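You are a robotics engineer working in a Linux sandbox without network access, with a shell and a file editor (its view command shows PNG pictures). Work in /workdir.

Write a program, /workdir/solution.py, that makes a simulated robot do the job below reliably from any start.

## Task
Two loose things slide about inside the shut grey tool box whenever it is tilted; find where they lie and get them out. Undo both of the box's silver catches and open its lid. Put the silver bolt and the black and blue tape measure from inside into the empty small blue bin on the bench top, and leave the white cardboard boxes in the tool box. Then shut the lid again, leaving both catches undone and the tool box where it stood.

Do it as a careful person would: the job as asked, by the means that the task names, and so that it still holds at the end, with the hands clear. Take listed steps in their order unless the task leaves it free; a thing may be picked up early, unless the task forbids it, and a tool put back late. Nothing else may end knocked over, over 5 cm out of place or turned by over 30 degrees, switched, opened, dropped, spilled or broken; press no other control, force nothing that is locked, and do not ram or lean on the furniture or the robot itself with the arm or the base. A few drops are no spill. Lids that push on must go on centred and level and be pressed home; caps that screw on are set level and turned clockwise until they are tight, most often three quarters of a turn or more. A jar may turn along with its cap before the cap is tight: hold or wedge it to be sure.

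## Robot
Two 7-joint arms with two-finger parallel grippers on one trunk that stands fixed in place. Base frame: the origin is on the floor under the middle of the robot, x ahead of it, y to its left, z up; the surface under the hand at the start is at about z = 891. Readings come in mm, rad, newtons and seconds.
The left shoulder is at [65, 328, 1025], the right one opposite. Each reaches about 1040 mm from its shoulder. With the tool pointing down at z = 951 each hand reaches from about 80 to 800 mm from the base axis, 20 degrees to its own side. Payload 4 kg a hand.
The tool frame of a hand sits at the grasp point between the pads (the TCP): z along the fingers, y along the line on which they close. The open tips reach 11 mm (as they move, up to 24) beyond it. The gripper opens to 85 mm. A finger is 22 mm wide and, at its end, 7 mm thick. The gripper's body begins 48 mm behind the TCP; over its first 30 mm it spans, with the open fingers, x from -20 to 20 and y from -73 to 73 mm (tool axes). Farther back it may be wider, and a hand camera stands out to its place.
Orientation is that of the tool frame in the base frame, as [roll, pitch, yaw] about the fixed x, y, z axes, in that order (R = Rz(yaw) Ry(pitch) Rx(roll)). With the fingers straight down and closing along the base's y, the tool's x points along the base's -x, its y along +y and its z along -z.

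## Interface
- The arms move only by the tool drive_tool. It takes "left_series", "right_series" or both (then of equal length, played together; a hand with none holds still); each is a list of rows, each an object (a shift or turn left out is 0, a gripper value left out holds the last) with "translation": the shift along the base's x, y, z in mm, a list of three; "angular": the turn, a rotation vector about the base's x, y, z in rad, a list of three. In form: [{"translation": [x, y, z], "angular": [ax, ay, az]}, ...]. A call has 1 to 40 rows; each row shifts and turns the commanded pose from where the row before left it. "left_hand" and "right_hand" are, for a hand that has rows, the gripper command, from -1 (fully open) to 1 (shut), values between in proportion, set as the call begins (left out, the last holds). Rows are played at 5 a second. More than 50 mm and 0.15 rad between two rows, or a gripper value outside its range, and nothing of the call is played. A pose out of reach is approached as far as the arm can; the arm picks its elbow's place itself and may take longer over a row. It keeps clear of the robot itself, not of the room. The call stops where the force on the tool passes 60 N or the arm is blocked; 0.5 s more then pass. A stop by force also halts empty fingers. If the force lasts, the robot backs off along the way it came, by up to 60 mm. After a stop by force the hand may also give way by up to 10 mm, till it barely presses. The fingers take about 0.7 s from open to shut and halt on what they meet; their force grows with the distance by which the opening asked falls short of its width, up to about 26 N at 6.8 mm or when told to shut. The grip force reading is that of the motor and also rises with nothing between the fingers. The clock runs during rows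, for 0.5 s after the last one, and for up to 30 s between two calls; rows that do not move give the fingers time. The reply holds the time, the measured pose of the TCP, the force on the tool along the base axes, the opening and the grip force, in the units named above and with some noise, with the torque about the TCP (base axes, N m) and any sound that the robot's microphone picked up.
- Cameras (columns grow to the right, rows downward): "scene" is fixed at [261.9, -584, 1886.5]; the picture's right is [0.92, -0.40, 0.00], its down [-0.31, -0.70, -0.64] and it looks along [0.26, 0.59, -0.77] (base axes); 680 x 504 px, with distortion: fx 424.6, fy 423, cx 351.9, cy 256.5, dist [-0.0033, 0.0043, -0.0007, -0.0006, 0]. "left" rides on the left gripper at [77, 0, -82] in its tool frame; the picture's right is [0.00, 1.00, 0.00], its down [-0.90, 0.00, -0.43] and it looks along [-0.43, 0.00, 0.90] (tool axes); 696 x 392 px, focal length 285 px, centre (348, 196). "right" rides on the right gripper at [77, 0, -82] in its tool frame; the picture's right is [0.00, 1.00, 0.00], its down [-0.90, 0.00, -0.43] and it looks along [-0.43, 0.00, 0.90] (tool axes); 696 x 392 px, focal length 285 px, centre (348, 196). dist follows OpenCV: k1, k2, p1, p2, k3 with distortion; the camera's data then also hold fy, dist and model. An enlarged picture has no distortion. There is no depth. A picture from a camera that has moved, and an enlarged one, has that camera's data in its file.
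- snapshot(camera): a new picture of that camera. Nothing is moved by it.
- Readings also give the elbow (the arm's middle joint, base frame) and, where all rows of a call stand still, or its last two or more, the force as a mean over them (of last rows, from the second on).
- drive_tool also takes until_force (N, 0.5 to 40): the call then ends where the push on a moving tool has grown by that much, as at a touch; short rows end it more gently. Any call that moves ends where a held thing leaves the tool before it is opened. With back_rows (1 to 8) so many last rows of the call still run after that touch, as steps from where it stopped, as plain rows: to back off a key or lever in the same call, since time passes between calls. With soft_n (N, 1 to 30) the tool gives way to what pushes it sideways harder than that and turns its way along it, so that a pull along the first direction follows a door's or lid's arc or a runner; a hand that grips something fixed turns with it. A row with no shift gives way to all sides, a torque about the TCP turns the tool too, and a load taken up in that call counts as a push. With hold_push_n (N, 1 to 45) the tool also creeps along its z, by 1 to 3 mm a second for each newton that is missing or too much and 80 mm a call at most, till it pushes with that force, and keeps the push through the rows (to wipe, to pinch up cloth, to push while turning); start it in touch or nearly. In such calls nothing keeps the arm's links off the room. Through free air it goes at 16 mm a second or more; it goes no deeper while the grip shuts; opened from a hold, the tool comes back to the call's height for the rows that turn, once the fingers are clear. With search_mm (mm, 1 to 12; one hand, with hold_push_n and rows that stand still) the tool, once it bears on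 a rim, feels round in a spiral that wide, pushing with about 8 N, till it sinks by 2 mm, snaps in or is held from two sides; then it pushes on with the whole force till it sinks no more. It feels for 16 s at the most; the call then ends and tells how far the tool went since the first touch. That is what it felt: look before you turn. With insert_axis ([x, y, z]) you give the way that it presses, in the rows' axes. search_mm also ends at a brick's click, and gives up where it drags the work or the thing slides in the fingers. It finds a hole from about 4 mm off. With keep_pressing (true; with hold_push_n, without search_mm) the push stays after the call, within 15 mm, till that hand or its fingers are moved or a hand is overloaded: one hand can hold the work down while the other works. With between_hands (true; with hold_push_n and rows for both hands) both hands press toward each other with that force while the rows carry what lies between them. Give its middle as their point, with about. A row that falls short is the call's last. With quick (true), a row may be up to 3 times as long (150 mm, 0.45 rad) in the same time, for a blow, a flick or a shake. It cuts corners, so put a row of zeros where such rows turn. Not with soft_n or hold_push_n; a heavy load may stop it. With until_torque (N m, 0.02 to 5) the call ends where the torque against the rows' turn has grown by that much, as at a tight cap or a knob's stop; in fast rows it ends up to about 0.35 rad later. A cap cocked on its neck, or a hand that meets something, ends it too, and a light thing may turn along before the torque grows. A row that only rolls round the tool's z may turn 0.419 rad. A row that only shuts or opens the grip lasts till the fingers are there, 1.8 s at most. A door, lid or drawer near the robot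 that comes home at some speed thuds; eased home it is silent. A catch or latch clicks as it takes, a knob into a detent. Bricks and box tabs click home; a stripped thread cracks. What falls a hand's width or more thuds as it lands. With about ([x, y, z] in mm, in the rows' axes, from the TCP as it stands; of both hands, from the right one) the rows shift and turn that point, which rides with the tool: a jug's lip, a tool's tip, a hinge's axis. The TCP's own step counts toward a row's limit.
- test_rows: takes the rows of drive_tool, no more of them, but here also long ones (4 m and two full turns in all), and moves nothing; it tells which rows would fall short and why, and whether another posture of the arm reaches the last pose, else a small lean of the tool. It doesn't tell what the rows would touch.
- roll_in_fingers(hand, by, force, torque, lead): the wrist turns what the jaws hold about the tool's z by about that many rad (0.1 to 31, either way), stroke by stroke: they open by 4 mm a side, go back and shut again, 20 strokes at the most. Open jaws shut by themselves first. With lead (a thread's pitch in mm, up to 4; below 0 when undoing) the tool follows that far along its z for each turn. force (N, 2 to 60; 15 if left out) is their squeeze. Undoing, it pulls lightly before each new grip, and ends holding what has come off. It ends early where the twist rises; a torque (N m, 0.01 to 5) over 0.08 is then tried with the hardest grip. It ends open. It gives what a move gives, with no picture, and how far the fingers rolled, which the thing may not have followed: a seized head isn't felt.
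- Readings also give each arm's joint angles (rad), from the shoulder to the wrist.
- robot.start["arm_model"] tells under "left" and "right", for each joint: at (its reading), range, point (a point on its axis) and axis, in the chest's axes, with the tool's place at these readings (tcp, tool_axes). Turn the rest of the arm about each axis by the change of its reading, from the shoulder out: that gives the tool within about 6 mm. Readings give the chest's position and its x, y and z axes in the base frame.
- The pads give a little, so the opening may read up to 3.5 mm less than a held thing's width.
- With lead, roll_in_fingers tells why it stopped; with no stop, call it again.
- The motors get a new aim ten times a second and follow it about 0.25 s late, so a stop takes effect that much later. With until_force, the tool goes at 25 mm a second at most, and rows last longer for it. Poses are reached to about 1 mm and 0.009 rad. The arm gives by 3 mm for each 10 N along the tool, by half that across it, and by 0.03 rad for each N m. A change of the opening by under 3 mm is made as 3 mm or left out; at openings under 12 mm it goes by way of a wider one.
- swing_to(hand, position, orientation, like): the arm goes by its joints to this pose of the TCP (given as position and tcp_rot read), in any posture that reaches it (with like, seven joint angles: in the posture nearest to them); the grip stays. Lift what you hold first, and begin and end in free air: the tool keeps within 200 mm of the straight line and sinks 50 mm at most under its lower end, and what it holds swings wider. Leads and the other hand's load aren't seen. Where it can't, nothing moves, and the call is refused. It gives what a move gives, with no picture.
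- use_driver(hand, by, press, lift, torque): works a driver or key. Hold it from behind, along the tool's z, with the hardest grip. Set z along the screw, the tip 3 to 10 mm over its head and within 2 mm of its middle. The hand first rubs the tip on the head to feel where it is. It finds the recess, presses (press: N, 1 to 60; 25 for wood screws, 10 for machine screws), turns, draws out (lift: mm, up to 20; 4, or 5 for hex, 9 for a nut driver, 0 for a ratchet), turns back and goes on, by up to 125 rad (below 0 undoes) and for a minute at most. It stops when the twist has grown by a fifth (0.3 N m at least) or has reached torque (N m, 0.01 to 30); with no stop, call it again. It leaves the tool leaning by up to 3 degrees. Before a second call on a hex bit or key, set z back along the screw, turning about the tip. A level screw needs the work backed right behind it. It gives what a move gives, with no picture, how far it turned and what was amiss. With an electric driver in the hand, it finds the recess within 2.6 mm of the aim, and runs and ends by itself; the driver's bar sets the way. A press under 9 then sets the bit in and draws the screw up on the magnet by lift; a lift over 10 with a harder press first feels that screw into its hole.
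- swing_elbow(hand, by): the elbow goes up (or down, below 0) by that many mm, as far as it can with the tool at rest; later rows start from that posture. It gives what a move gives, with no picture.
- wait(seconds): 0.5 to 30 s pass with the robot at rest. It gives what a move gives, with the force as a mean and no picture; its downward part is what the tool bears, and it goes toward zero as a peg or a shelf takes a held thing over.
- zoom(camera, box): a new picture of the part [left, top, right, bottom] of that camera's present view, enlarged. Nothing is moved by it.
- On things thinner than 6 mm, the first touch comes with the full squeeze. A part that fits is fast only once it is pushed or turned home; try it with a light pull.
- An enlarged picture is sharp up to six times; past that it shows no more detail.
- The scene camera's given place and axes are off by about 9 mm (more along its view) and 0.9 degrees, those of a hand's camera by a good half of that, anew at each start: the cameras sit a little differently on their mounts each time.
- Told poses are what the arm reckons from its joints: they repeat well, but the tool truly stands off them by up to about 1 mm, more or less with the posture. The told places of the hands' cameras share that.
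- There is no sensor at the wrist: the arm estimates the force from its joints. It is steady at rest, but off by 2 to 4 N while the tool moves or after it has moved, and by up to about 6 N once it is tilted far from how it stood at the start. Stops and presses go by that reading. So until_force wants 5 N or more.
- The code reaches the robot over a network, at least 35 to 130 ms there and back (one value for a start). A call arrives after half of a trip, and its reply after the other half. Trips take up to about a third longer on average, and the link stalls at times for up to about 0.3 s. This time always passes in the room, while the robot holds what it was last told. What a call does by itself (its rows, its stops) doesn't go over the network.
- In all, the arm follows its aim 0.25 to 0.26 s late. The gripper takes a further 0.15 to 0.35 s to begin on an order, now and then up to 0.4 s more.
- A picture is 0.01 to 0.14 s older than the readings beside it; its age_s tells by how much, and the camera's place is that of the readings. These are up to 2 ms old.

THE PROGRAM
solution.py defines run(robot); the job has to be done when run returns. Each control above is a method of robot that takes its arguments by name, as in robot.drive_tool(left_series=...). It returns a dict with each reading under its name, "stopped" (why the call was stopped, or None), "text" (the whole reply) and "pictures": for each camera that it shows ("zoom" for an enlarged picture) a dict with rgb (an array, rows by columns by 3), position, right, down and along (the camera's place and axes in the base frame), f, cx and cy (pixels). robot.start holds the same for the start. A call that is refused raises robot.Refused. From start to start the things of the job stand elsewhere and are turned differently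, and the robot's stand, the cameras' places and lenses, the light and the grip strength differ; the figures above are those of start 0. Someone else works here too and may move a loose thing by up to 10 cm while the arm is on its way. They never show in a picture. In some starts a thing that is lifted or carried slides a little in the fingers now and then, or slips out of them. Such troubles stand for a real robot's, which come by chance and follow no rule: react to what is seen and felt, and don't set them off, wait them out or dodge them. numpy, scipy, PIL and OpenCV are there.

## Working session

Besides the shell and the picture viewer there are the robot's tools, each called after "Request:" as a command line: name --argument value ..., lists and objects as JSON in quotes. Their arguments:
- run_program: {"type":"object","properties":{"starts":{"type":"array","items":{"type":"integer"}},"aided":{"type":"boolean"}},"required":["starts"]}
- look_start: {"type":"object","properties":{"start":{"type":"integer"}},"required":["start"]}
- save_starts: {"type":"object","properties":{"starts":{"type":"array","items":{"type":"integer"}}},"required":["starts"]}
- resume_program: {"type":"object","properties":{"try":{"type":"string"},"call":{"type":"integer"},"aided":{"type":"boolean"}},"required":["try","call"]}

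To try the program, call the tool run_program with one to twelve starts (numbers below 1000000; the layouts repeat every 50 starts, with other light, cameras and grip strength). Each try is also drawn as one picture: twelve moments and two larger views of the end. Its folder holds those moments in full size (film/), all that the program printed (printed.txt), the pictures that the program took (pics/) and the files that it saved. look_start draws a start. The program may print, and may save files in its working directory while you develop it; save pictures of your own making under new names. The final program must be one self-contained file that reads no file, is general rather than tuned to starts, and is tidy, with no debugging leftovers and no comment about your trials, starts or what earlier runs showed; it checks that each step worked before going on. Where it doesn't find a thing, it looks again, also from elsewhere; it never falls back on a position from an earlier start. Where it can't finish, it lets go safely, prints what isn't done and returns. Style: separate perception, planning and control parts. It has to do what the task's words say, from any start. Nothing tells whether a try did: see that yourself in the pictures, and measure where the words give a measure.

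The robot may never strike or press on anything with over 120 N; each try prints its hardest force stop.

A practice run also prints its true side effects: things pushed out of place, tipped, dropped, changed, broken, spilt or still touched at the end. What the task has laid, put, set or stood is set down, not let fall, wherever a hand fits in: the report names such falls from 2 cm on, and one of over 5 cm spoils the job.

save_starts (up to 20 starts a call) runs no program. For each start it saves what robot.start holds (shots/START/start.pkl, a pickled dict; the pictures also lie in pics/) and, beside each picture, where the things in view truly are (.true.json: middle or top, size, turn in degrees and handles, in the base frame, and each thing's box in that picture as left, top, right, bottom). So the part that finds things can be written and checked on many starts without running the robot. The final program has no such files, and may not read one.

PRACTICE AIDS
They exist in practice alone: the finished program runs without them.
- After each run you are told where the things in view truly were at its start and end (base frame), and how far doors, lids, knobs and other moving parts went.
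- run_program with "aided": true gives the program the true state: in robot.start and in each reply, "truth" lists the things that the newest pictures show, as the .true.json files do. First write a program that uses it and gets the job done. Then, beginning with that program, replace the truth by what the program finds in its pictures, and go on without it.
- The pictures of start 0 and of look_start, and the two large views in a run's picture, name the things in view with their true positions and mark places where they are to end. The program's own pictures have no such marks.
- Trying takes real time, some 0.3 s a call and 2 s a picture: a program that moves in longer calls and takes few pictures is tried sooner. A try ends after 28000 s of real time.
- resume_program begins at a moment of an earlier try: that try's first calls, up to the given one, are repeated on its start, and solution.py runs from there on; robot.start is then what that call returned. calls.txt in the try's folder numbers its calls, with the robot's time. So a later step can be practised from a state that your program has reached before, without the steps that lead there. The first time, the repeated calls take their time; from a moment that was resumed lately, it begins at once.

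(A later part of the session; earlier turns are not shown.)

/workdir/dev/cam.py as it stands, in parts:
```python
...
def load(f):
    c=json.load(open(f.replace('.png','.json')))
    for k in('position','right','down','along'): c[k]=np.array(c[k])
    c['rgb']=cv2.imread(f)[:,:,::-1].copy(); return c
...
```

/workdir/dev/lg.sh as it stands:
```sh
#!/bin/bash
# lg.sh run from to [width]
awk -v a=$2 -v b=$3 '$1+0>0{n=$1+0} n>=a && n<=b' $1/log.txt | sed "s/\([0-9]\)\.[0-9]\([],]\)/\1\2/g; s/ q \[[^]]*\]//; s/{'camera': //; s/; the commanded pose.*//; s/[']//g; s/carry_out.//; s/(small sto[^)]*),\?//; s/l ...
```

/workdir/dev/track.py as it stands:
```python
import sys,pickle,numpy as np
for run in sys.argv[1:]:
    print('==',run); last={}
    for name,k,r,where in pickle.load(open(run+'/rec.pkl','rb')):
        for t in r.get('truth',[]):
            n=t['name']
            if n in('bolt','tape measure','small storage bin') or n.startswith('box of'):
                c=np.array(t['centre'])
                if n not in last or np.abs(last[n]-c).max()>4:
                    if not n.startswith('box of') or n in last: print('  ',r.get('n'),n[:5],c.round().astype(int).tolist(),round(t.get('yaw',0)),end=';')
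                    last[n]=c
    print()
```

```bash
cd /workdir && dev/lg.sh runs/016_start20 60 170 230 | grep -v '^track\|^tape\|^bolt' | cut -c1-210
```

```text
60 is_in_bin/find/take_stock/inspect_box/PIC left} [(bolt, [672, 177, 904], -45, 0),  (tape meas, [607, 241, 928], -45, 1)]
62 move/look_for/TRAVEL l t 112.5 [634, 221, 1086] F [-0, -2, -0] gap 84.8 0.1 
63 move/look_for/PIC left} [(bolt, [672, 177, 904], -45, 0),  (tape meas, [607, 241, 928], -45, 1)]
64 move/pick_up/set_gap l t 115.3 [634, 221, 1086] F [-0, -2, -0] gap 41.6 0.0 
66 move/pick_up/TRAVEL l t 117.6 [661, 188, 998] F [-0, -1, 1] gap 41.6 0.0 
67 move/pick_up/PIC left} [(bolt, [672, 177, 904], -45, 0),  (tape meas, [607, 241, 928], -45, 1)]
68 move/pick_up/follow l t 121.7 [670, 179, 923] F [-0, -0, -0] gap 41.6 0.1 
69 move/pick_up/set_gap l t 123.6 [670, 179, 923] F [-0, -0, -0] gap 9.6 24.8 
70 move/pick_up/follow l t 125.0 [661, 188, 998] F [0, -2, -0] gap 9.6 24.7 
72 move/set_down/hover/TRAVEL l t 129.0 [635, -67, 1087] F [1, -1, 0] gap 9.6 24.9 
73 move/set_down/follow l t 136.7 [635, -67, 920] F [-2, 1, 4] gap 9.6 24.5 
74 move/set_down/release/set_gap l t 138.3 [635, -67, 920] F [-1, 1, -0] gap 25.6 0.0 
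76 is_in_bin/find/look_for/TRAVEL l t 141.0 [581, -66, 1082] F [0, -0, -0] gap 25.6 0.0 
77 is_in_bin/find/look_for/PIC left} [(bolt, [639, -67, 900], -1, 0),  (tape meas, [607, 241, 928], -45, 1)]
79 move/look_for/activate/TRAVEL l t 149.8 [195, 619, 1355] F [-0, 0, -0] gap 25.6 0.0 
81 move/look_for/TRAVEL r t 156.3 [585, -62, 1081] F [-0, -0, 0] gap 85.1 0.2 
82 move/look_for/PIC right} [(bolt, [639, -67, 900], -1, 0),  (tape meas, [607, 241, 928], -45, 1)]
83 move/pick_up/set_gap r t 159.2 [585, -62, 1081] F [-0, -1, 0] gap 41.6 0.0 
85 move/pick_up/TRAVEL r t 161.9 [597, -64, 983] F [-0, -0, 1] gap 41.6 0.0 
86 move/pick_up/PIC right} [(bolt, [639, -67, 900], -1, 0),  (tape meas, [607, 241, 928], -45, 1)]
87 move/pick_up/follow r t 166.0 [634, -66, 918] F [0, 0, 2] gap 41.6 0.0 
88 move/pick_up/set_gap r t 167.4 [634, -66, 918] F [0, 0, 2] gap 0.0 20.3 
89 move/pick_up/set_gap r t 169.0 [634, -66, 918] F [0, 0, 2] gap 42.2 0.0 
90 move/pick_up/follow r t 170.4 [597, -64, 984] F [0, 0, 2] gap 42.2 0.0 
92 is_in_bin/find/look_for/TRAVEL r t 173.2 [585, -64, 1081] F [0, -1, 1] gap 42.2 0.1 
93 is_in_bin/find/look_for/PIC right} [(bolt, [591, 11, 900], -6, 0),  (tape meas, [607, 241, 928], -45, 1)]
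95 move/look_for/TRAVEL r t 182.0 [616, -39, 1082] F [0, -1, 2] gap 42.2 0.0 
96 move/look_for/PIC right} [(bolt, [591, 11, 900], -6, 0),  (tape meas, [607, 241, 928], -45, 1)]
97 move/pick_up/set_gap r t 184.6 [616, -39, 1082] F [0, -1, 2] gap 42.2 0.0 
99 move/pick_up/TRAVEL r t 188.9 [532, 21, 975] F [0, 0, 2] gap 42.2 0.0 
100 move/pick_up/PIC right} [(bolt, [591, 11, 900], -6, 0),  (tape meas, [607, 241, 928], -45, 1)]
101 move/pick_up/follow r t 193.1 [579, 13, 917] F [0, -0, 2] gap 42.2 0.1 
102 move/pick_up/set_gap r t 194.7 [579, 13, 918] F [0, -0, 2] gap 9.6 24.3 
103 move/pick_up/follow r t 196.1 [531, 20, 976] F [1, -0, 1] gap 9.6 24.5 
105 move/set_down/hover/TRAVEL r t 201.3 [829, -278, 1090] F [0, 1, 1] gap 9.6 25.3 
106 move/set_down/PIC right} [(bolt, [839, -286, 1072], -39, 2),  (tape meas, [607, 241, 928], -45, 1)]
107 move/set_down/follow r t 209.3 [829, -273, 922] F [-1, 0, 6] gap 9.6 24.6 
108 move/set_down/release/set_gap r t 210.5 [829, -272, 919] F [0, 0, 4] gap 25.6 0.2 
110 move/inspect_bin/TRAVEL r t 215.6 [684, -305, 1229] F [0, -0, 1] gap 25.6 0.0 
111 move/inspect_bin/PIC right} [(bolt, [839, -281, 904], -39, 0),  (tape meas, [607, 241, 928], -45, 1)]
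113 is_in_bin/find/look_for/TRAVEL r t 218.3 [775, -260, 1083] F [0, 0, 2] gap 25.6 0.0 
114 is_in_bin/find/look_for/PIC right} [(bolt, [839, -281, 904], -39, 0),  (tape meas, [607, 241, 928], -45, 1)]
116 is_in_bin/find/take_stock/inspect_box/activate/TRAVEL r t 225.8 [193, -619, 1356] F [0, 1, 1] gap 25.6 0.1 
118 is_in_bin/find/take_stock/inspect_box/TRAVEL l t 231.6 [585, 164, 1196] F [0, -2, 1] gap 25.6 0.1 
119 is_in_bin/find/take_stock/inspect_box/PIC left} [(bolt, [839, -281, 904], -39, 0),  (tape meas, [607, 241, 928], -45, 1)]
121 move/look_for/TRAVEL l t 239.2 [567, 280, 1111] F [0, -0, -0] gap 25.6 0.1 
122 move/look_for/PIC left} [(bolt, [839, -281, 904], -39, 0),  (tape meas, [607, 241, 928], -45, 1)]
123 move/pick_up/set_gap l t 242.1 [566, 280, 1111] F [0, -0, -0] gap 64.3 0.1 
125 move/pick_up/TRAVEL l t 244.2 [587, 260, 1007] F [1, -0, 0] gap 64.3 0.0 
126 move/pick_up/PIC left} [(bolt, [839, -281, 904], -39, 0),  (tape meas, [607, 241, 928], -45, 1)]
127 move/pick_up/follow l t 248.5 [604, 242, 937] F [0, -0, -0] gap 64.3 0.1 
128 move/pick_up/set_gap l t 250.5 [605, 242, 937] F [0, -0, 0] gap 32.0 24.4 
129 move/pick_up/follow l t 251.9 [587, 260, 1008] F [0, -1, -3] gap 32.0 25.7 
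131 move/set_down/hover/TRAVEL l t 256.3 [635, -94, 1100] F [-2, -0, -1] gap 32.0 24.6 
132 move/set_down/follow l t 264.1 [635, -95, 937] F [0, 0, -2] gap 32.0 24.4 ["stopped in row 8 (left hand): the force on the tool changed by as much as was asked
133 move/set_down/release/set_gap l t 265.5 [635, -95, 937] F [0, 0, -0] gap 48.3 0.0 
135 is_in_bin/find/look_for/TRAVEL l t 268.4 [623, -34, 1103] F [0, -1, 0] gap 48.3 0.0 
136 is_in_bin/find/look_for/PIC left} [(bolt, [839, -281, 904], -39, 0),  (tape meas, [635, -98, 924], -90, 1)]
138 move/look_for/activate/TRAVEL l t 277.8 [195, 621, 1355] F [0, -1, 1] gap 48.3 0.0 
140 move/look_for/TRAVEL r t 284.5 [605, -54, 1108] F [-0, -0, 1] gap 25.6 0.2 
141 move/look_for/PIC right} [ (tape meas, [635, -98, 924], -90, 1)]
142 move/pick_up/set_gap r t 288.2 [606, -54, 1109] F [-0, -0, 2] gap 64.3 0.0 
144 move/pick_up/TRAVEL r t 290.3 [635, -74, 1005] F [1, -0, 2] gap 64.3 0.0 
145 move/pick_up/PIC right} [ (tape meas, [635, -98, 924], -90, 1)]
146 move/pick_up/follow r t 294.7 [633, -98, 935] F [0, -0, 1] gap 64.3 0.0 
147 move/pick_up/set_gap r t 296.2 [633, -98, 936] F [0, 0, 1] gap 32.0 24.8 
148 move/pick_up/follow r t 297.6 [635, -73, 1005] F [0, 0, -1] gap 32.0 25.0 
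150 move/set_down/hover/TRAVEL r t 301.7 [775, -230, 1106] F [1, 0, -1] gap 32.0 24.7 
151 move/set_down/PIC right} [(bolt, [839, -281, 904], -39, 0),  (tape meas, [776, -229, 1095], -35, 7)]
152 move/set_down/follow r t 309.6 [773, -230, 940] F [0, -0, 5] gap 32.0 24.7 
153 move/set_down/release/set_gap r t 311.3 [773, -230, 940] F [0, -0, 2] gap 48.3 0.1 
155 move/inspect_bin/TRAVEL r t 314.8 [716, -224, 1229] F [0, 0, 2] gap 48.3 0.1 
156 move/inspect_bin/PIC right} [(bolt, [840, -281, 904], -39, 0),  (tape meas, [773, -230, 928], -37, 1)]
158 is_in_bin/find/look_for/TRAVEL r t 317.4 [717, -198, 1108] F [0, -0, 1] gap 48.3 0.0 
159 is_in_bin/find/look_for/PIC right} [(bolt, [840, -281, 904], -39, 0),  (tape meas, [773, -230, 928], -37, 1)]
161 is_shut/inspect_box/activate/TRAVEL r t 324.3 [191, -618, 1355] F [0, 0, 1] gap 48.3 0.1 
163 is_shut/inspect_box/TRAVEL l t 330.0 [586, 165, 1197] F [0, -0, 0] gap 48.3 0.0 
164 is_shut/inspect_box/PIC left} [(bolt, [840, -281, 904], -39, 0),  (tape meas, [773, -230, 928], -37, 1)]
165 swing_lid/swing_part/set_gap l t 331.5 [586, 165, 1197] F [0, -0, 0] gap 85.1 0.0 
167 swing_lid/swing_part/TRAVEL l t 334.4 [727, 313, 1270] F [-0, -0, 2] gap 85.1 0.1 
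168 swing_lid/swing_part/PIC left} [(bolt, [840, -281, 904], -39, 0),  (tape meas, [773, -230, 928], -37, 1)]
169 swing_lid/swing_part/follow l t 337.8 [747, 337, 1239] F [0, -0, 0] gap 85.1 0.1 
170 swing_lid/swing_part/set_gap l t 339.6 [747, 336, 1239] F [2, -0, -0] gap 70.1 15.1 
```

```bash
cd /workdir && export OMP_NUM_THREADS=1 OPENBLAS_NUM_THREADS=1 && python3 - <<'E'
import pickle,numpy as np
R=pickle.load(open('runs/016_start20/rec.pkl','rb'))
print([t for t in R[0][2]['truth']])
for name,k,r,where in R[1:]:
    print(r.get('n'),where[-40:],[(t['name'][:8],t.get('centre'),t.get('yaw')) for t in r.get('truth',[]) if t['name'].startswith(('box of','tool'))])
E
grep -n 'track ToolBox' runs/016_start20/log.txt
```

```text
[{'name': 'left tool box catch', 'centre': [477.0, 208.0, 1009.0], 'handles': [[475.0, 206.0, 1033.0]], 'moves': 'turns', 'axis': [0.71, -0.71, 0.0], 'pivot': [484.0, 215.0, 985.0], 'now': 0.0, 'shut_open': [0.0, 80.0]}, {'name': 'right tool box catch', 'centre': [632.0, 52.0, 1009.0], 'handles': [[631.0, 51.0, 1033.0]], 'moves': 'turns', 'axis': [0.71, -0.71, 0.0], 'pivot': [640.0, 60.0, 985.0], 'now': 0.0, 'shut_open': [0.0, 80.0]}, {'name': 'tool box lid', 'centre': [635.0, 210.0, 1057.0], 'handles': [[556.0, 132.0, 1023.0]], 'moves': 'turns', 'axis': [-0.71, 0.71, 0.0], 'pivot': [712.0, 288.0, 1015.0], 'now': -0.0, 'shut_open': [0.0, 105.0]}, {'name': 'small storage bin', 'centre': [789.0, -242.0, 966.0], 'size': [200.0, 300.0, 150.0], 'yaw': -128.0, 'tilt': 0, 'foot_top_z': [891.0, 1041.0], 'handles': [[672.0, -151.0, 1020.0], [907.0, -333.0, 1020.0]]}, {'name': 'tool box', 'centre': [639.0, 215.0, 954.0], 'size': [400.0, 215.0, 127.0], 'yaw': -45.0, 'tilt': 0, 'foot_top_z': [891.0, 1018.0]}]
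1 carry_out/survey/picture [('tool box', [635.0, 210.0, 1057.0], None), ('tool box', [639.0, 215.0, 954.0], -45.0)]
2 carry_out/survey/picture [('tool box', [635.0, 210.0, 1057.0], None), ('tool box', [639.0, 215.0, 954.0], -45.0)]
6 carry_out/survey/picture [('tool box', [635.0, 210.0, 1057.0], None)]
8 carry_out/survey/picture [('tool box', [635.0, 210.0, 1057.0], None)]
10 carry_out/survey/picture [('tool box', [635.0, 210.0, 1057.0], None)]
12 carry_out/survey/picture [('tool box', [635.0, 210.0, 1057.0], None)]
17 /survey/inspect_box/look_at/look/picture [('tool box', [635.0, 210.0, 1057.0], None), ('tool box', [639.0, 215.0, 954.0], -45.0)]
18 _undone/inspect_box/look_at/look/picture [('tool box', [635.0, 210.0, 1057.0], None), ('tool box', [639.0, 215.0, 954.0], -45.0)]
22 y_out/undo_catch/swing_part/look/picture [('tool box', [635.0, 210.0, 1057.0], None), ('tool box', [639.0, 215.0, 954.0], -45.0)]
30 _undone/inspect_box/look_at/look/picture [('tool box', [635.0, 210.0, 1057.0], None), ('tool box', [639.0, 215.0, 954.0], -45.0)]
31 _undone/inspect_box/look_at/look/picture [('tool box', [635.0, 210.0, 1057.0], None), ('tool box', [639.0, 215.0, 954.0], -45.0)]
35 y_out/undo_catch/swing_part/look/picture [('tool box', [635.0, 210.0, 1057.0], None), ('tool box', [639.0, 215.0, 954.0], -45.0)]
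43 _undone/inspect_box/look_at/look/picture [('tool box', [635.0, 210.0, 1057.0], None), ('tool box', [639.0, 214.0, 954.0], -45.0)]
44 is_open/inspect_box/look_at/look/picture [('tool box', [635.0, 210.0, 1057.0], None), ('tool box', [639.0, 214.0, 954.0], -45.0)]
48 ry_out/swing_lid/swing_part/look/picture [('tool box', [635.0, 210.0, 1057.0], None), ('tool box', [639.0, 214.0, 954.0], -45.0)]
56 carry_out/swing_lid/look/picture [('tool box', [761.0, 336.0, 1110.0], None), ('tool box', [639.0, 214.0, 954.0], -45.0), ('box of s', [737.0, 119.0, 921.0], -45.0), ('box of l', [541.0, 308.0, 921.0], -45.0)]
59 is_open/inspect_box/look_at/look/picture [('tool box', [761.0, 336.0, 1110.0], None), ('tool box', [639.0, 214.0, 954.0], -45.0), ('box of l', [541.0, 308.0, 921.0], -45.0), ('box of s', [737.0, 119.0, 921.0], -45.0)]
60 e_stock/inspect_box/look_at/look/picture [('tool box', [761.0, 336.0, 1110.0], None), ('tool box', [639.0, 214.0, 954.0], -45.0), ('box of l', [541.0, 308.0, 921.0], -45.0), ('box of s', [737.0, 119.0, 921.0], -45.0)]
63 y_out/move/look_for/look_at/look/picture [('tool box', [761.0, 336.0, 1110.0], None), ('tool box', [639.0, 214.0, 954.0], -45.0), ('box of l', [541.0, 308.0, 921.0], -45.0), ('box of s', [737.0, 119.0, 921.0], -45.0)]
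67 carry_out/move/pick_up/look/picture [('tool box', [761.0, 336.0, 1110.0], None), ('tool box', [639.0, 214.0, 954.0], -45.0), ('box of s', [737.0, 119.0, 921.0], -45.0), ('box of l', [541.0, 308.0, 921.0], -45.0)]
77 n_bin/find/look_for/look_at/look/picture [('tool box', [761.0, 336.0, 1110.0], None), ('box of s', [737.0, 119.0, 921.0], -45.0), ('tool box', [639.0, 214.0, 954.0], -45.0), ('box of l', [541.0, 308.0, 921.0], -45.0)]
82 y_out/move/look_for/look_at/look/picture [('tool box', [761.0, 336.0, 1110.0], None), ('box of s', [737.0, 119.0, 921.0], -45.0), ('tool box', [639.0, 214.0, 954.0], -45.0), ('box of l', [541.0, 308.0, 921.0], -45.0)]
86 carry_out/move/pick_up/look/picture [('tool box', [761.0, 336.0, 1110.0], None), ('box of s', [737.0, 119.0, 921.0], -45.0), ('tool box', [639.0, 214.0, 954.0], -45.0), ('box of l', [541.0, 308.0, 921.0], -45.0)]
93 n_bin/find/look_for/look_at/look/picture [('tool box', [761.0, 336.0, 1110.0], None), ('box of s', [737.0, 119.0, 921.0], -45.0), ('tool box', [639.0, 214.0, 954.0], -45.0), ('box of l', [541.0, 308.0, 921.0], -45.0)]
96 y_out/move/look_for/look_at/look/picture [('tool box', [761.0, 336.0, 1110.0], None), ('box of s', [737.0, 119.0, 921.0], -45.0), ('tool box', [639.0, 214.0, 954.0], -45.0), ('box of l', [541.0, 308.0, 921.0], -45.0)]
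100 carry_out/move/pick_up/look/picture [('tool box', [761.0, 336.0, 1110.0], None), ('tool box', [639.0, 214.0, 954.0], -45.0), ('box of s', [737.0, 119.0, 921.0], -45.0), ('box of l', [541.0, 308.0, 921.0], -45.0)]
106 carry_out/move/set_down/look/picture [('tool box', [761.0, 336.0, 1110.0], None), ('box of s', [737.0, 119.0, 921.0], -45.0)]
111 ut/move/inspect_bin/look_at/look/picture [('tool box', [761.0, 336.0, 1110.0], None)]
114 n_bin/find/look_for/look_at/look/picture [('tool box', [761.0, 336.0, 1110.0], None), ('box of s', [737.0, 119.0, 921.0], -45.0)]
119 e_stock/inspect_box/look_at/look/picture [('tool box', [761.0, 336.0, 1110.0], None), ('tool box', [639.0, 214.0, 954.0], -45.0), ('box of l', [541.0, 308.0, 921.0], -45.0), ('box of s', [737.0, 119.0, 921.0], -45.0)]
122 y_out/move/look_for/look_at/look/picture [('tool box', [761.0, 336.0, 1110.0], None), ('box of l', [541.0, 308.0, 921.0], -45.0), ('tool box', [639.0, 214.0, 954.0], -45.0), ('box of s', [737.0, 119.0, 921.0], -45.0)]
126 carry_out/move/pick_up/look/picture [('tool box', [761.0, 336.0, 1110.0], None), ('tool box', [639.0, 214.0, 954.0], -45.0), ('box of l', [541.0, 308.0, 921.0], -45.0), ('box of s', [737.0, 119.0, 921.0], -45.0)]
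136 n_bin/find/look_for/look_at/look/picture [('tool box', [754.0, 343.0, 1110.0], None), ('box of s', [728.0, 126.0, 921.0], -45.0), ('tool box', [631.0, 222.0, 954.0], -45.0)]
141 y_out/move/look_for/look_at/look/picture [('tool box', [754.0, 343.0, 1110.0], None), ('box of s', [728.0, 126.0, 921.0], -45.0), ('tool box', [631.0, 222.0, 954.0], -45.0)]
145 carry_out/move/pick_up/look/picture [('tool box', [754.0, 343.0, 1110.0], None), ('box of s', [728.0, 126.0, 921.0], -45.0), ('tool box', [631.0, 222.0, 954.0], -45.0)]
151 carry_out/move/set_down/look/picture [('tool box', [754.0, 343.0, 1110.0], None), ('box of s', [728.0, 126.0, 921.0], -45.0)]
156 ut/move/inspect_bin/look_at/look/picture [('tool box', [754.0, 343.0, 1110.0], None)]
159 n_bin/find/look_for/look_at/look/picture [('tool box', [754.0, 343.0, 1110.0], None), ('box of s', [728.0, 126.0, 921.0], -45.0)]
164 is_shut/inspect_box/look_at/look/picture [('tool box', [754.0, 343.0, 1110.0], None), ('tool box', [631.0, 222.0, 954.0], -45.0), ('box of s', [728.0, 126.0, 921.0], -45.0), ('box of l', [533.0, 317.0, 921.0], -45.0)]
168 ry_out/swing_lid/swing_part/look/picture [('tool box', [754.0, 343.0, 1110.0], None), ('tool box', [631.0, 222.0, 954.0], -45.0), ('box of s', [728.0, 126.0, 921.0], -45.0), ('box of l', [533.0, 317.0, 921.0], -45.0)]
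178 is_shut/inspect_box/look_at/look/picture [('tool box', [626.0, 218.0, 1057.0], None), ('tool box', [630.0, 222.0, 954.0], -46.0), ('box of s', [727.0, 125.0, 921.0], -46.0)]
179 _undone/inspect_box/look_at/look/picture [('tool box', [626.0, 218.0, 1057.0], None), ('tool box', [630.0, 222.0, 954.0], -46.0), ('box of s', [727.0, 125.0, 921.0], -46.0)]
180 _undone/inspect_box/look_at/look/picture [('tool box', [626.0, 218.0, 1057.0], None), ('tool box', [630.0, 222.0, 954.0], -46.0), ('box of s', [727.0, 125.0, 921.0], -46.0)]
21:track ToolBox 0.95 [638.  211.3] 45.0 0.3
23:track ToolBox 0.95 [637.1 212. ] 44.9 0.3
29:track ToolBox 0.97 [637.2 212.2] 45.2 0.3
37:track ToolBox 0.97 [637.2 212.3] 44.9 0.2
41:track ToolBox 0.97 [637.1 212.3] 44.9 0.3
47:track ToolBox 0.93 [635.6 212.5] 45.5 0.3
55:track ToolBox 0.97 [637.6 212.2] 44.9 0.2
59:track ToolBox 0.97 [637.6 212.2] 44.9 0.2
63:track ToolBox 0.97 [637.4 212. ] 44.9 0.2
72:track ToolBox 0.99 [636.8 213.1] 44.8 104.8
75:track ToolBox 0.87 [636.9 215.5] 44.7 104.7
77:track ToolBox 0.88 [637.  215.6] 44.7 104.6
136:track ToolBox 0.9 [637.6 215.8] 44.6 104.5
186:track ToolBox 0.82 [633.2 219.9] 44.9 104.6
190:track ToolBox 0.97 [628.7 220.2] 44.4 105.0
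200:track ToolBox 0.96 [628.4 219.3] 44.4 0.1
202:track ToolBox 0.96 [628.6 219.3] 44.4 0.1
206:track ToolBox 0.96 [628.7 219.4] 44.3 0.1
```

```bash
cd /workdir && ls runs/016_start20 runs/016_start20/film; cat runs/016_start20/printed.txt; sed -n 84,92p runs/016_start20/calls.txt | cut -c1-300; grep -n '^8[789] ' runs/016_start20/log.txt | cut -c1-400; grep -n '^12[789] ' runs/016_start20/log.txt | cut -c1-400; python3 - <<'E'
import pickle
R=pickle.load(open('runs/016_start20/rec.pkl','rb'))
for n,k,r,w in R:
    if r.get('n') in(126,164): print([t for t in r['truth'] if t['name'].startswith(('box of','tape','bolt'))])
E
```

```text
runs/016_start20:
calls.txt
film
film.png
log.txt
pics
printed.txt
rec.pkl
solution.py

runs/016_start20/film:
00_0s.png
01_32s.png
02_52s.png
03_71s.png
04_93s.png
05_115s.png
06_150s.png
07_182s.png
08_226s.png
09_265s.png
10_318s.png
11_361s.png
While trying to put the bolt into the bin: the fingers did not get hold of the bolt.
All steps are done. The tool box stands 12 mm and 1 degrees from where it stood.
84 159.3 s test_rows
85 161.9 s drive_tool
86 162.0 s snapshot
87 166.0 s drive_tool
88 167.4 s drive_tool
89 169.0 s drive_tool
90 170.4 s drive_tool
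91 170.6 s test_rows
92 173.2 s drive_tool
105:87 carry_out/move/pick_up/follow r t 166.0 [634.8, -66.8, 918.0] F [0.2, 0.2, 2.1] gap 41.6 0.0 q [0.4, 0.6, -0.3, 1.6, 0.8, 0.7, -1.2] 
106:88 carry_out/move/pick_up/set_gap r t 167.4 [634.8, -66.8, 918.3] F [0.2, 0.1, 2.1] gap 0.0 20.3 q [0.4, 0.6, -0.3, 1.6, 0.8, 0.7, -1.2] 
107:89 carry_out/move/pick_up/set_gap r t 169.0 [634.8, -66.8, 918.3] F [0.3, 0.1, 2.1] gap 42.2 0.0 q [0.4, 0.6, -0.3, 1.6, 0.8, 0.7, -1.2] 
148:127 carry_out/move/pick_up/follow l t 248.5 [604.9, 242.7, 937.5] F [0.1, -0.6, -0.2] gap 64.3 0.1 q [-0.6, 0.8, -1.1, 1.6, 0.6, 0.9, 0.2] 
149:128 carry_out/move/pick_up/set_gap l t 250.5 [605.0, 242.8, 937.5] F [0.3, -0.6, 0.0] gap 32.0 24.4 q [-0.6, 0.8, -1.1, 1.6, 0.6, 0.9, 0.2] 
150:129 carry_out/move/pick_up/follow l t 251.9 [587.7, 260.4, 1008.1] F [0.9, -1.3, -3.3] gap 32.0 25.7 q [-0.7, 0.7, -1.2, 1.5, 0.5, 1.0, 0.3] 
[{'name': 'bolt', 'centre': [839.0, -281.0, 904.0], 'size': [58.0, 20.0, 17.0], 'yaw': -39.0, 'tilt': 0, 'foot_top_z': [895.0, 912.0]}, {'name': 'tape measure', 'centre': [607.0, 241.0, 928.0], 'size': [72.0, 32.0, 67.0], 'yaw': -45.0, 'tilt': 1, 'foot_top_z': [895.0, 962.0]}, {'name': 'box of long screws', 'centre': [541.0, 308.0, 921.0], 'size': [112.0, 72.0, 52.0], 'yaw': -45.0, 'tilt': 0, 'foot_top_z': [895.0, 947.0]}, {'name': 'box of short screws', 'centre': [737.0, 119.0, 921.0], 'size': [112.0, 72.0, 52.0], 'yaw': -45.0, 'tilt': 0, 'foot_top_z': [895.0, 947.0]}]
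[{'name': 'bolt', 'centre': [840.0, -281.0, 904.0], 'size': [58.0, 20.0, 17.0], 'yaw': -39.0, 'tilt': 0, 'foot_top_z': [895.0, 912.0]}, {'name': 'tape measure', 'centre': [773.0, -230.0, 928.0], 'size': [72.0, 32.0, 67.0], 'yaw': -37.0, 'tilt': 1, 'foot_top_z': [895.0, 962.0]}, {'name': 'box of short screws', 'centre': [728.0, 126.0, 921.0], 'size': [112.0, 72.0, 52.0], 'yaw': -45.0, 'tilt': 0, 'foot_top_z': [895.0, 947.0]}, {'name': 'box of long screws', 'centre': [533.0, 317.0, 921.0], 'size': [112.0, 72.0, 52.0], 'yaw': -45.0, 'tilt': 0, 'foot_top_z': [895.0, 947.0]}]
```

```bash
cd /workdir && python3 - <<'E'
import pickle,glob,re,numpy as np
for run in sorted(glob.glob('runs/01[456]*')):
    R=pickle.load(open(run+'/rec.pkl','rb'))
    log={}
    for l in open(run+'/log.txt'):
        m=re.match(r'(\d+) \S+ [lr] t \S+ \[([^]]*)\] F \[([^]]*)\] gap (\S+)',l)
        if m: log[int(m[1])]=(np.array(eval(m[2])),float(m[4]))
    for i,(n,k,r,w) in enumerate(R):
        if 'pick_up' in w and 'truth' in r and r['n']+3 in log and r['n']+2 in log and abs(log[r['n']+2][1]-32)<3:
            T={t['name']:t for t in r['truth']}
            if 'tool box' not in T: continue
            h=np.radians(T['tool box']['yaw']+90); Rm=np.array([[np.cos(h),np.sin(h)],[-np.sin(h),np.cos(h)]])
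            lift=Rm@(log[r['n']+3][0]-log[r['n']+2][0])[:2]
            out=[]
            for nm in ('tool box','box of long screws','box of short screws'):
                b=[t for _,_,q,_ in R[:i+1] for t in q.get('truth',[]) if t['name']==nm]
                a=[t for _,_,q,_ in R[i+1:] for t in q.get('truth',[]) if t['name']==nm]
                if a and b: out.append((Rm@(np.array(a[0]['centre'])-b[-1]['centre'])[:2]).round().tolist())
            print(run[5:],r['n'],'lift',lift.round(),out)
E
```

```text
015_start120 114 lift [1. 0.] [[0.0, 0.0], [0.0, 0.0], [0.0, 0.0]]
015_start120 133 lift [0. 0.] [[0.0, 0.0], [0.0, 0.0], [0.0, 0.0]]
015_start51 110 lift [ -0. -48.] [[0.0, 0.0], [0.0, 0.0], [0.0, 0.0]]
015_start56 122 lift [  0. -37.] [[0.0, 0.0], [0.0, 0.0], [0.0, 0.0]]
015_start66 93 lift [ 0. -0.] [[0.0, 0.0], [0.0, 0.0], [0.0, 0.0]]
015_start66 110 lift [-18.  18.] [[0.0, 0.0], [0.0, 0.0], [0.0, 0.0]]
015_start87 98 lift [ -1. -26.] []
015_start89 131 lift [ 0. 13.] []
015_start98 95 lift [  0. -48.] [[0.0, 0.0], [0.0, 0.0], [0.0, 0.0]]
016_start112 98 lift [  0. -26.] [[0.0, 0.0], [0.0, 0.0], [0.0, 0.0]]
016_start119 107 lift [  1. -26.] [[0.0, 0.0], [0.0, 0.0], [0.0, 0.0]]
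016_start142 98 lift [ -3. -38.] [[0.0, 0.0], [0.0, 0.0], [0.0, 0.0]]
016_start161 91 lift [  0. -25.] [[0.0, 0.0], [0.0, 0.0], [0.0, 0.0]]
016_start20 126 lift [ 0. 25.] [[-0.0, 11.0], [1.0, 12.0], [-1.0, 11.0]]
016_start20 145 lift [19. 17.] [[0.0, 0.0], [1.0, 12.0], [0.0, 0.0]]
016_start79 114 lift [ -8. -39.] [[0.0, 0.0], [0.0, 0.0], [0.0, 0.0]]
016_start87 97 lift [ -1. -13.] [[0.0, 0.0], [0.0, 0.0], [0.0, 0.0]]
016_start89 133 lift [ -2. -38.] [[0.0, 0.0], [0.0, 0.0], [0.0, 0.0]]
```

```bash
cd /workdir && for r in runs/01[2-6]*; do n=$(grep -c While $r/printed.txt); [ $n -gt 0 ] && echo "$r: $(grep While $r/printed.txt | sed 's/While trying to [^:]*: //' | sort | uniq -c | tr -s ' ' | tr '\n' ';' | cut -c1-260)"; done; python3 dev/track.py runs/015_start120 runs/015_start66 runs/016_start89
```

```text
runs/012_start20:  1 the fingers shut to 31 mm instead of 36.; 4 the fingers shut to 32 mm instead of 36.;
runs/014_start20:  4 no hand can get at the bolt.; 2 the bolt slipped out of the fingers.;
runs/015_start51:  1 the fingers shut to 32 mm instead of 36.;
runs/015_start79:  1 it is out of reach.; 3 the fingers shut to 31 mm instead of 36.;
runs/015_start89:  1 the bolt is not where it was.; 2 the bolt slipped out of the fingers.; 1 the tape measure slipped out of the fingers.;
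runs/016_start119:  1 the tape measure is not where it was.;
runs/016_start20:  1 the fingers did not get hold of the bolt.;
runs/016_start89:  2 the bolt slipped out of the fingers.; 1 the right hand did not get to where it was sent.;
== runs/015_start120
   None small [789, -242, 966] -128;   56 bolt [672, 177, 904] -45;   56 tape  [607, 241, 928] -45;   77 bolt [610, -74, 900] -136;   92 bolt [724, -223, 1213] 141;   99 bolt [757, -215, 904] 141;   124 tape  [615, -66, 924] 45;   139 tape  [713, -213, 1221] -38;   146 tape  [821, -262, 928] -37;
== runs/015_start66
   None small [449, -365, 966] -168;   56 bolt [650, 200, 904] -90;   56 tape  [650, 292, 928] -90;   73 bolt [420, -305, 1211] -79;   80 bolt [451, -370, 904] -79;   103 tape  [492, -67, 924] -45;   116 tape  [422, -296, 1213] -77;   123 tape  [467, -444, 928] -78;
== runs/016_start89
   None small [425, -423, 966] 174;   56 bolt [600, 150, 904] -90;   56 tape  [599, 242, 928] -90;   78 bolt [593, 158, 903] -81;   96 bolt [590, 152, 903] -80;   111 bolt [431, -383, 1072] -93;   116 bolt [430, -383, 903] -93;   139 tape  [421, -469, 1092] 84;   147 tape  [422, -467, 928] 84;
```

```bash
cd /workdir && cat > solution.py <<'E'
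def run(robot):
    r = robot.snapshot(camera="right")
    print([(t["name"], t["centre"], t.get("yaw")) for t in r.get("truth", []) if t["name"] == "bolt"], r["right_finger_gap"] if "right_finger_gap" in r else "")
    r = robot.snapshot(camera="scene")
    print([(t["name"], t["centre"], t.get("yaw")) for t in r.get("truth", []) if t["name"] == "bolt"])
E
```

```text
(no output)
```

Request:
resume_program --try "016_start20" --call 87 --aided true

```text
start 20: the program ran to its end; ended at 166 s after 2 calls; force stops 0; side effects: none; picture: runs/017_start20/film.png
truly, at the start (base frame, mm): left tool box catch middle [477.0, 208.0, 1009.0], turned to 0.0 degrees (shut 0.0, open 80.0); right tool box catch middle [632.0, 52.0, 1009.0], turned to 0.0 degrees (shut 0.0, open 80.0); tool box lid middle [635.0, 210.0, 1057.0], turned to -0.0 degrees (shut 0.0, open 105.0); small storage bin middle [789.0, -242.0, 966.0], turned -128.0 degrees; tool box middle [639.0, 215.0, 954.0], turned -45.0 degrees
truly, at the end (base frame, mm): left tool box catch middle [467.0, 197.0, 979.0], turned to 80.0 degrees (shut 0.0, open 80.0); right tool box catch middle [622.0, 42.0, 979.0], turned to 80.0 degrees (shut 0.0, open 80.0); tool box lid middle [761.0, 336.0, 1110.0], turned to 105.0 degrees (shut 0.0, open 105.0); small storage bin middle [789.0, -242.0, 966.0], turned -128.0 degrees; tape measure middle [607.0, 241.0, 928.0], turned -45.0 degrees; box of short screws middle [737.0, 119.0, 921.0], turned -45.0 degrees; tool box middle [639.0, 214.0, 954.0], turned -45.0 degrees; box of long screws middle [541.0, 308.0, 921.0], turned -45.0 degrees
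truly, parts that move: left tool box catch turns from 0 (shut) to 80 (open) degrees: 0 at the start, 0 to 80 on the way, 80 at the end; right tool box catch turns from 0 (shut) to 80 (open) degrees: 0 at the start, 0 to 80 on the way, 80 at the end; tool box lid turns from 0 (shut) to 105 (open) degrees: -0 at the start, -0 to 105 on the way, 105 at the end
[] 
[]
```

```bash
cd /workdir && ls runs/017_start20/pics; python3 -c "
from PIL import Image
import glob
f=sorted(glob.glob('runs/017_start20/pics/*right*.png'))
Image.open(f[-1]).save('m.png')"
```

```text
109_right.json
109_right.png
110_scene.json
110_scene.png
```

View /workdir/m.png

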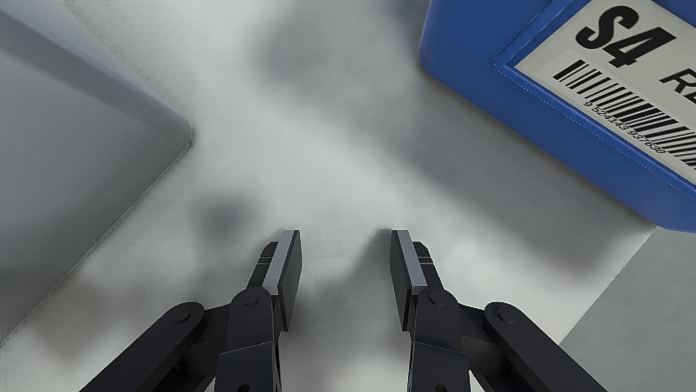

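```bash
cd /workdir && grep -h '^[0-9]* .* r t ' runs/016_start89/log.txt | sed 's/carry_out.//; s/ F \[[^]]*\]//; s/gap [0-9.]* [0-9.]*//; s/\([0-9]\{3\}\)\.[0-9]/\1/g; s/look_at.//; s/travel.follow/T/' | grep -v set_gap | cut -c1-200; grep -c 'travel/swing' runs/01[56]*/log.txt | tr '\n' ' '; echo; grep -h 'can_follow' runs/01[456]*/log.txt | cut -c1-260
```

```text
4 survey/follow r t 4.8 [373, -334, 1271]  q [-2.3, -0.2, -1.8, 1.0, -0.2, 2.1, -2.8] 
9 survey/swing r t 24.4 [460, -330, 1524]  q [0.0, -0.1, 0.0, 0.8, -0.0, 1.5, 0.0] 
11 survey/swing r t 26.1 [379, -330, 1354]  q [-0.0, -0.2, 0.0, 1.2, -0.0, 1.7, 0.0] 
14 survey/inspect_box/activate/T r t 34.9 [194, -620, 1354]  q [-0.4, -0.3, 0.4, 1.2, 0.3, 1.7, -0.2] 
64 move/look_for/T r t 118 [531, 165, 1079]  q [0.8, 0.9, -0.8, 0.5, 1.0, 1.7, -1.9] 
68 move/pick_up/T r t 127 [599, 132, 992]  q [0.3, 1.1, -1.0, 0.6, 0.6, 1.4, -2.4] 
70 move/pick_up/follow r t 131 [599, 158, 920]  q [0.4, 1.1, -1.0, 0.7, 0.6, 1.3, -2.5] 
72 move/pick_up/follow r t 134 [599, 131, 992]  q [0.3, 1.1, -1.0, 0.6, 0.6, 1.4, -2.4] ['stopped in row 4 (right hand): the held thing left the tool; the commanded pose is now the measured one']
75 is_in_bin/find/take_stock/inspect_box/activate/T r t 143 [194, -621, 1355]  q [-2.5, 0.5, -2.5, 1.1, 0.8, 1.9, -0.7] 
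82 move/look_for/T r t 166 [524, 168, 1081]  q [-2.1, -0.9, -2.6, 0.5, -0.2, 1.6, -1.5] 
86 move/pick_up/T r t 172 [592, 138, 993]  q [-2.4, -1.0, -2.6, 0.6, -0.8, 1.6, -1.9] 
88 move/pick_up/follow r t 176 [590, 164, 923]  q [-2.4, -1.0, -2.6, 0.7, -0.8, 1.4, -1.8] 
90 move/pick_up/follow r t 179 [593, 139, 984]  q [-2.4, -1.0, -2.6, 0.6, -0.8, 1.6, -1.9] ['stopped in row 4 (right hand): the held thing left the tool; the commanded pose is now the measured one']
93 is_in_bin/find/take_stock/inspect_box/activate/T r t 188 [194, -619, 1355]  q [-2.5, 0.4, -2.5, 1.1, 0.8, 1.9, -0.6] 
100 move/look_for/T r t 211 [521, 169, 1082]  q [-2.1, -0.9, -2.6, 0.4, -0.2, 1.7, -1.5] 
104 move/pick_up/T r t 216 [587, 144, 995]  q [-2.4, -1.0, -2.5, 0.5, -0.7, 1.6, -2.0] 
106 move/pick_up/follow r t 220 [586, 157, 922]  q [-2.4, -1.1, -2.6, 0.5, -0.7, 1.6, -2.0] 
108 move/pick_up/follow r t 223 [588, 144, 996]  q [-2.4, -1.0, -2.5, 0.5, -0.7, 1.6, -2.0] 
110 move/set_down/hover/T r t 229 [429, -376, 1091]  q [-2.7, -0.3, -2.2, 1.5, -0.4, 1.5, -1.1] 
112 move/set_down/follow r t 237 [428, -376, 922]  q [-2.8, -0.5, -2.2, 1.9, -0.6, 1.1, -0.8] ["stopped in row 8 (right hand): the force on the tool changed by as much as was asked; the commanded pose
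115 move/inspect_bin/T r t 242 [428, -383, 1243]  q [-2.3, -0.3, -2.0, 1.0, 0.1, 1.9, -1.3] 
118 is_in_bin/find/look_for/T r t 244 [434, -321, 1084]  q [-2.2, -0.3, -2.0, 1.5, -0.1, 1.5, -1.5] 
121 is_in_bin/find/take_stock/inspect_box/activate/T r t 249 [195, -620, 1353]  q [-2.5, 0.5, -2.5, 1.2, 0.8, 1.9, -0.6] 
128 move/look_for/T r t 272 [519, 231, 1097]  q [-2.1, -0.9, -2.6, 0.4, -0.2, 1.5, -1.6] 
132 move/pick_up/T r t 280 [598, 197, 999]  q [-2.4, -1.0, -2.6, 0.7, -0.9, 1.4, -2.0] 
134 move/pick_up/follow r t 284 [600, 235, 934]  q [-2.4, -1.1, -2.6, 0.7, -0.9, 1.3, -2.0] 
136 move/pick_up/follow r t 287 [598, 196, 999]  q [-2.4, -1.0, -2.6, 0.7, -0.9, 1.4, -2.0] 
138 move/set_down/hover/T r t 295 [421, -462, 1103]  q [-2.6, -0.2, -2.4, 1.6, 0.4, 1.4, 1.5] 
140 move/set_down/follow r t 302 [421, -460, 944]  q [-2.6, -0.4, -2.4, 1.9, 0.3, 0.9, 1.4] ["stopped in row 7 (right hand): the force on the tool changed by as much as was asked; the commanded pose n
143 move/inspect_bin/T r t 307 [399, -456, 1230]  q [-3.1, -0.3, -2.0, 1.1, -0.6, 2.0, 2.3] ['right hand out of reach, approached as far as the arm can: row 15 (row 15: joint 1, 6 at its end (1 is at 
144 move/inspect_bin/T r t 312 [399, -456, 1229]  q [-3.1, -0.3, -2.0, 1.1, -0.6, 2.1, 2.3] ['right hand out of reach, approached as far as the arm can: row 23 (row 23: joint 1, 6 at its end (1 is at 
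146 is_in_bin/find/look_for/T r t 314 [419, -480, 1117]  q [-2.8, -0.4, -1.9, 1.4, -0.4, 1.6, 2.3] 
149 is_shut/inspect_box/activate/T r t 321 [196, -621, 1353]  q [-2.5, -0.3, -0.6, 1.2, -0.6, 1.8, 0.5] 
runs/015_start120/log.txt:0 runs/015_start51/log.txt:0 runs/015_start56/log.txt:0 runs/015_start66/log.txt:0 runs/015_start79/log.txt:0 runs/015_start87/log.txt:0 runs/015_start89/log.txt:0 runs/015_start98/log.txt:0 runs/016_start112/log.txt:0 runs/016_start119/log.txt:0 runs/016_start142/log.txt:0 runs/016_start161/log.txt:0 runs/016_start20/log.txt:0 runs/016_start79/log.txt:0 runs/016_start87/log.txt:0 runs/016_start89/log.txt:0 
112 withdraw/travel/can_follow left hand would fall short: row 9, 10, 11, 12, 13, 14, 15, 16, 17, 18, 19 (row 9: the arm would meet the robot's body; short by 21.0 mm and 0.105 rad; another posture of the arm reaches the last pose)
142 carry_out/move/inspect_bin/look_at/travel/can_follow right hand would fall short: row 15 (row 15: joint 1, 6 at its end (1 is at the shoulder); short by 13.0 mm and 0.07 rad; another posture of the arm reaches the last pose)
```

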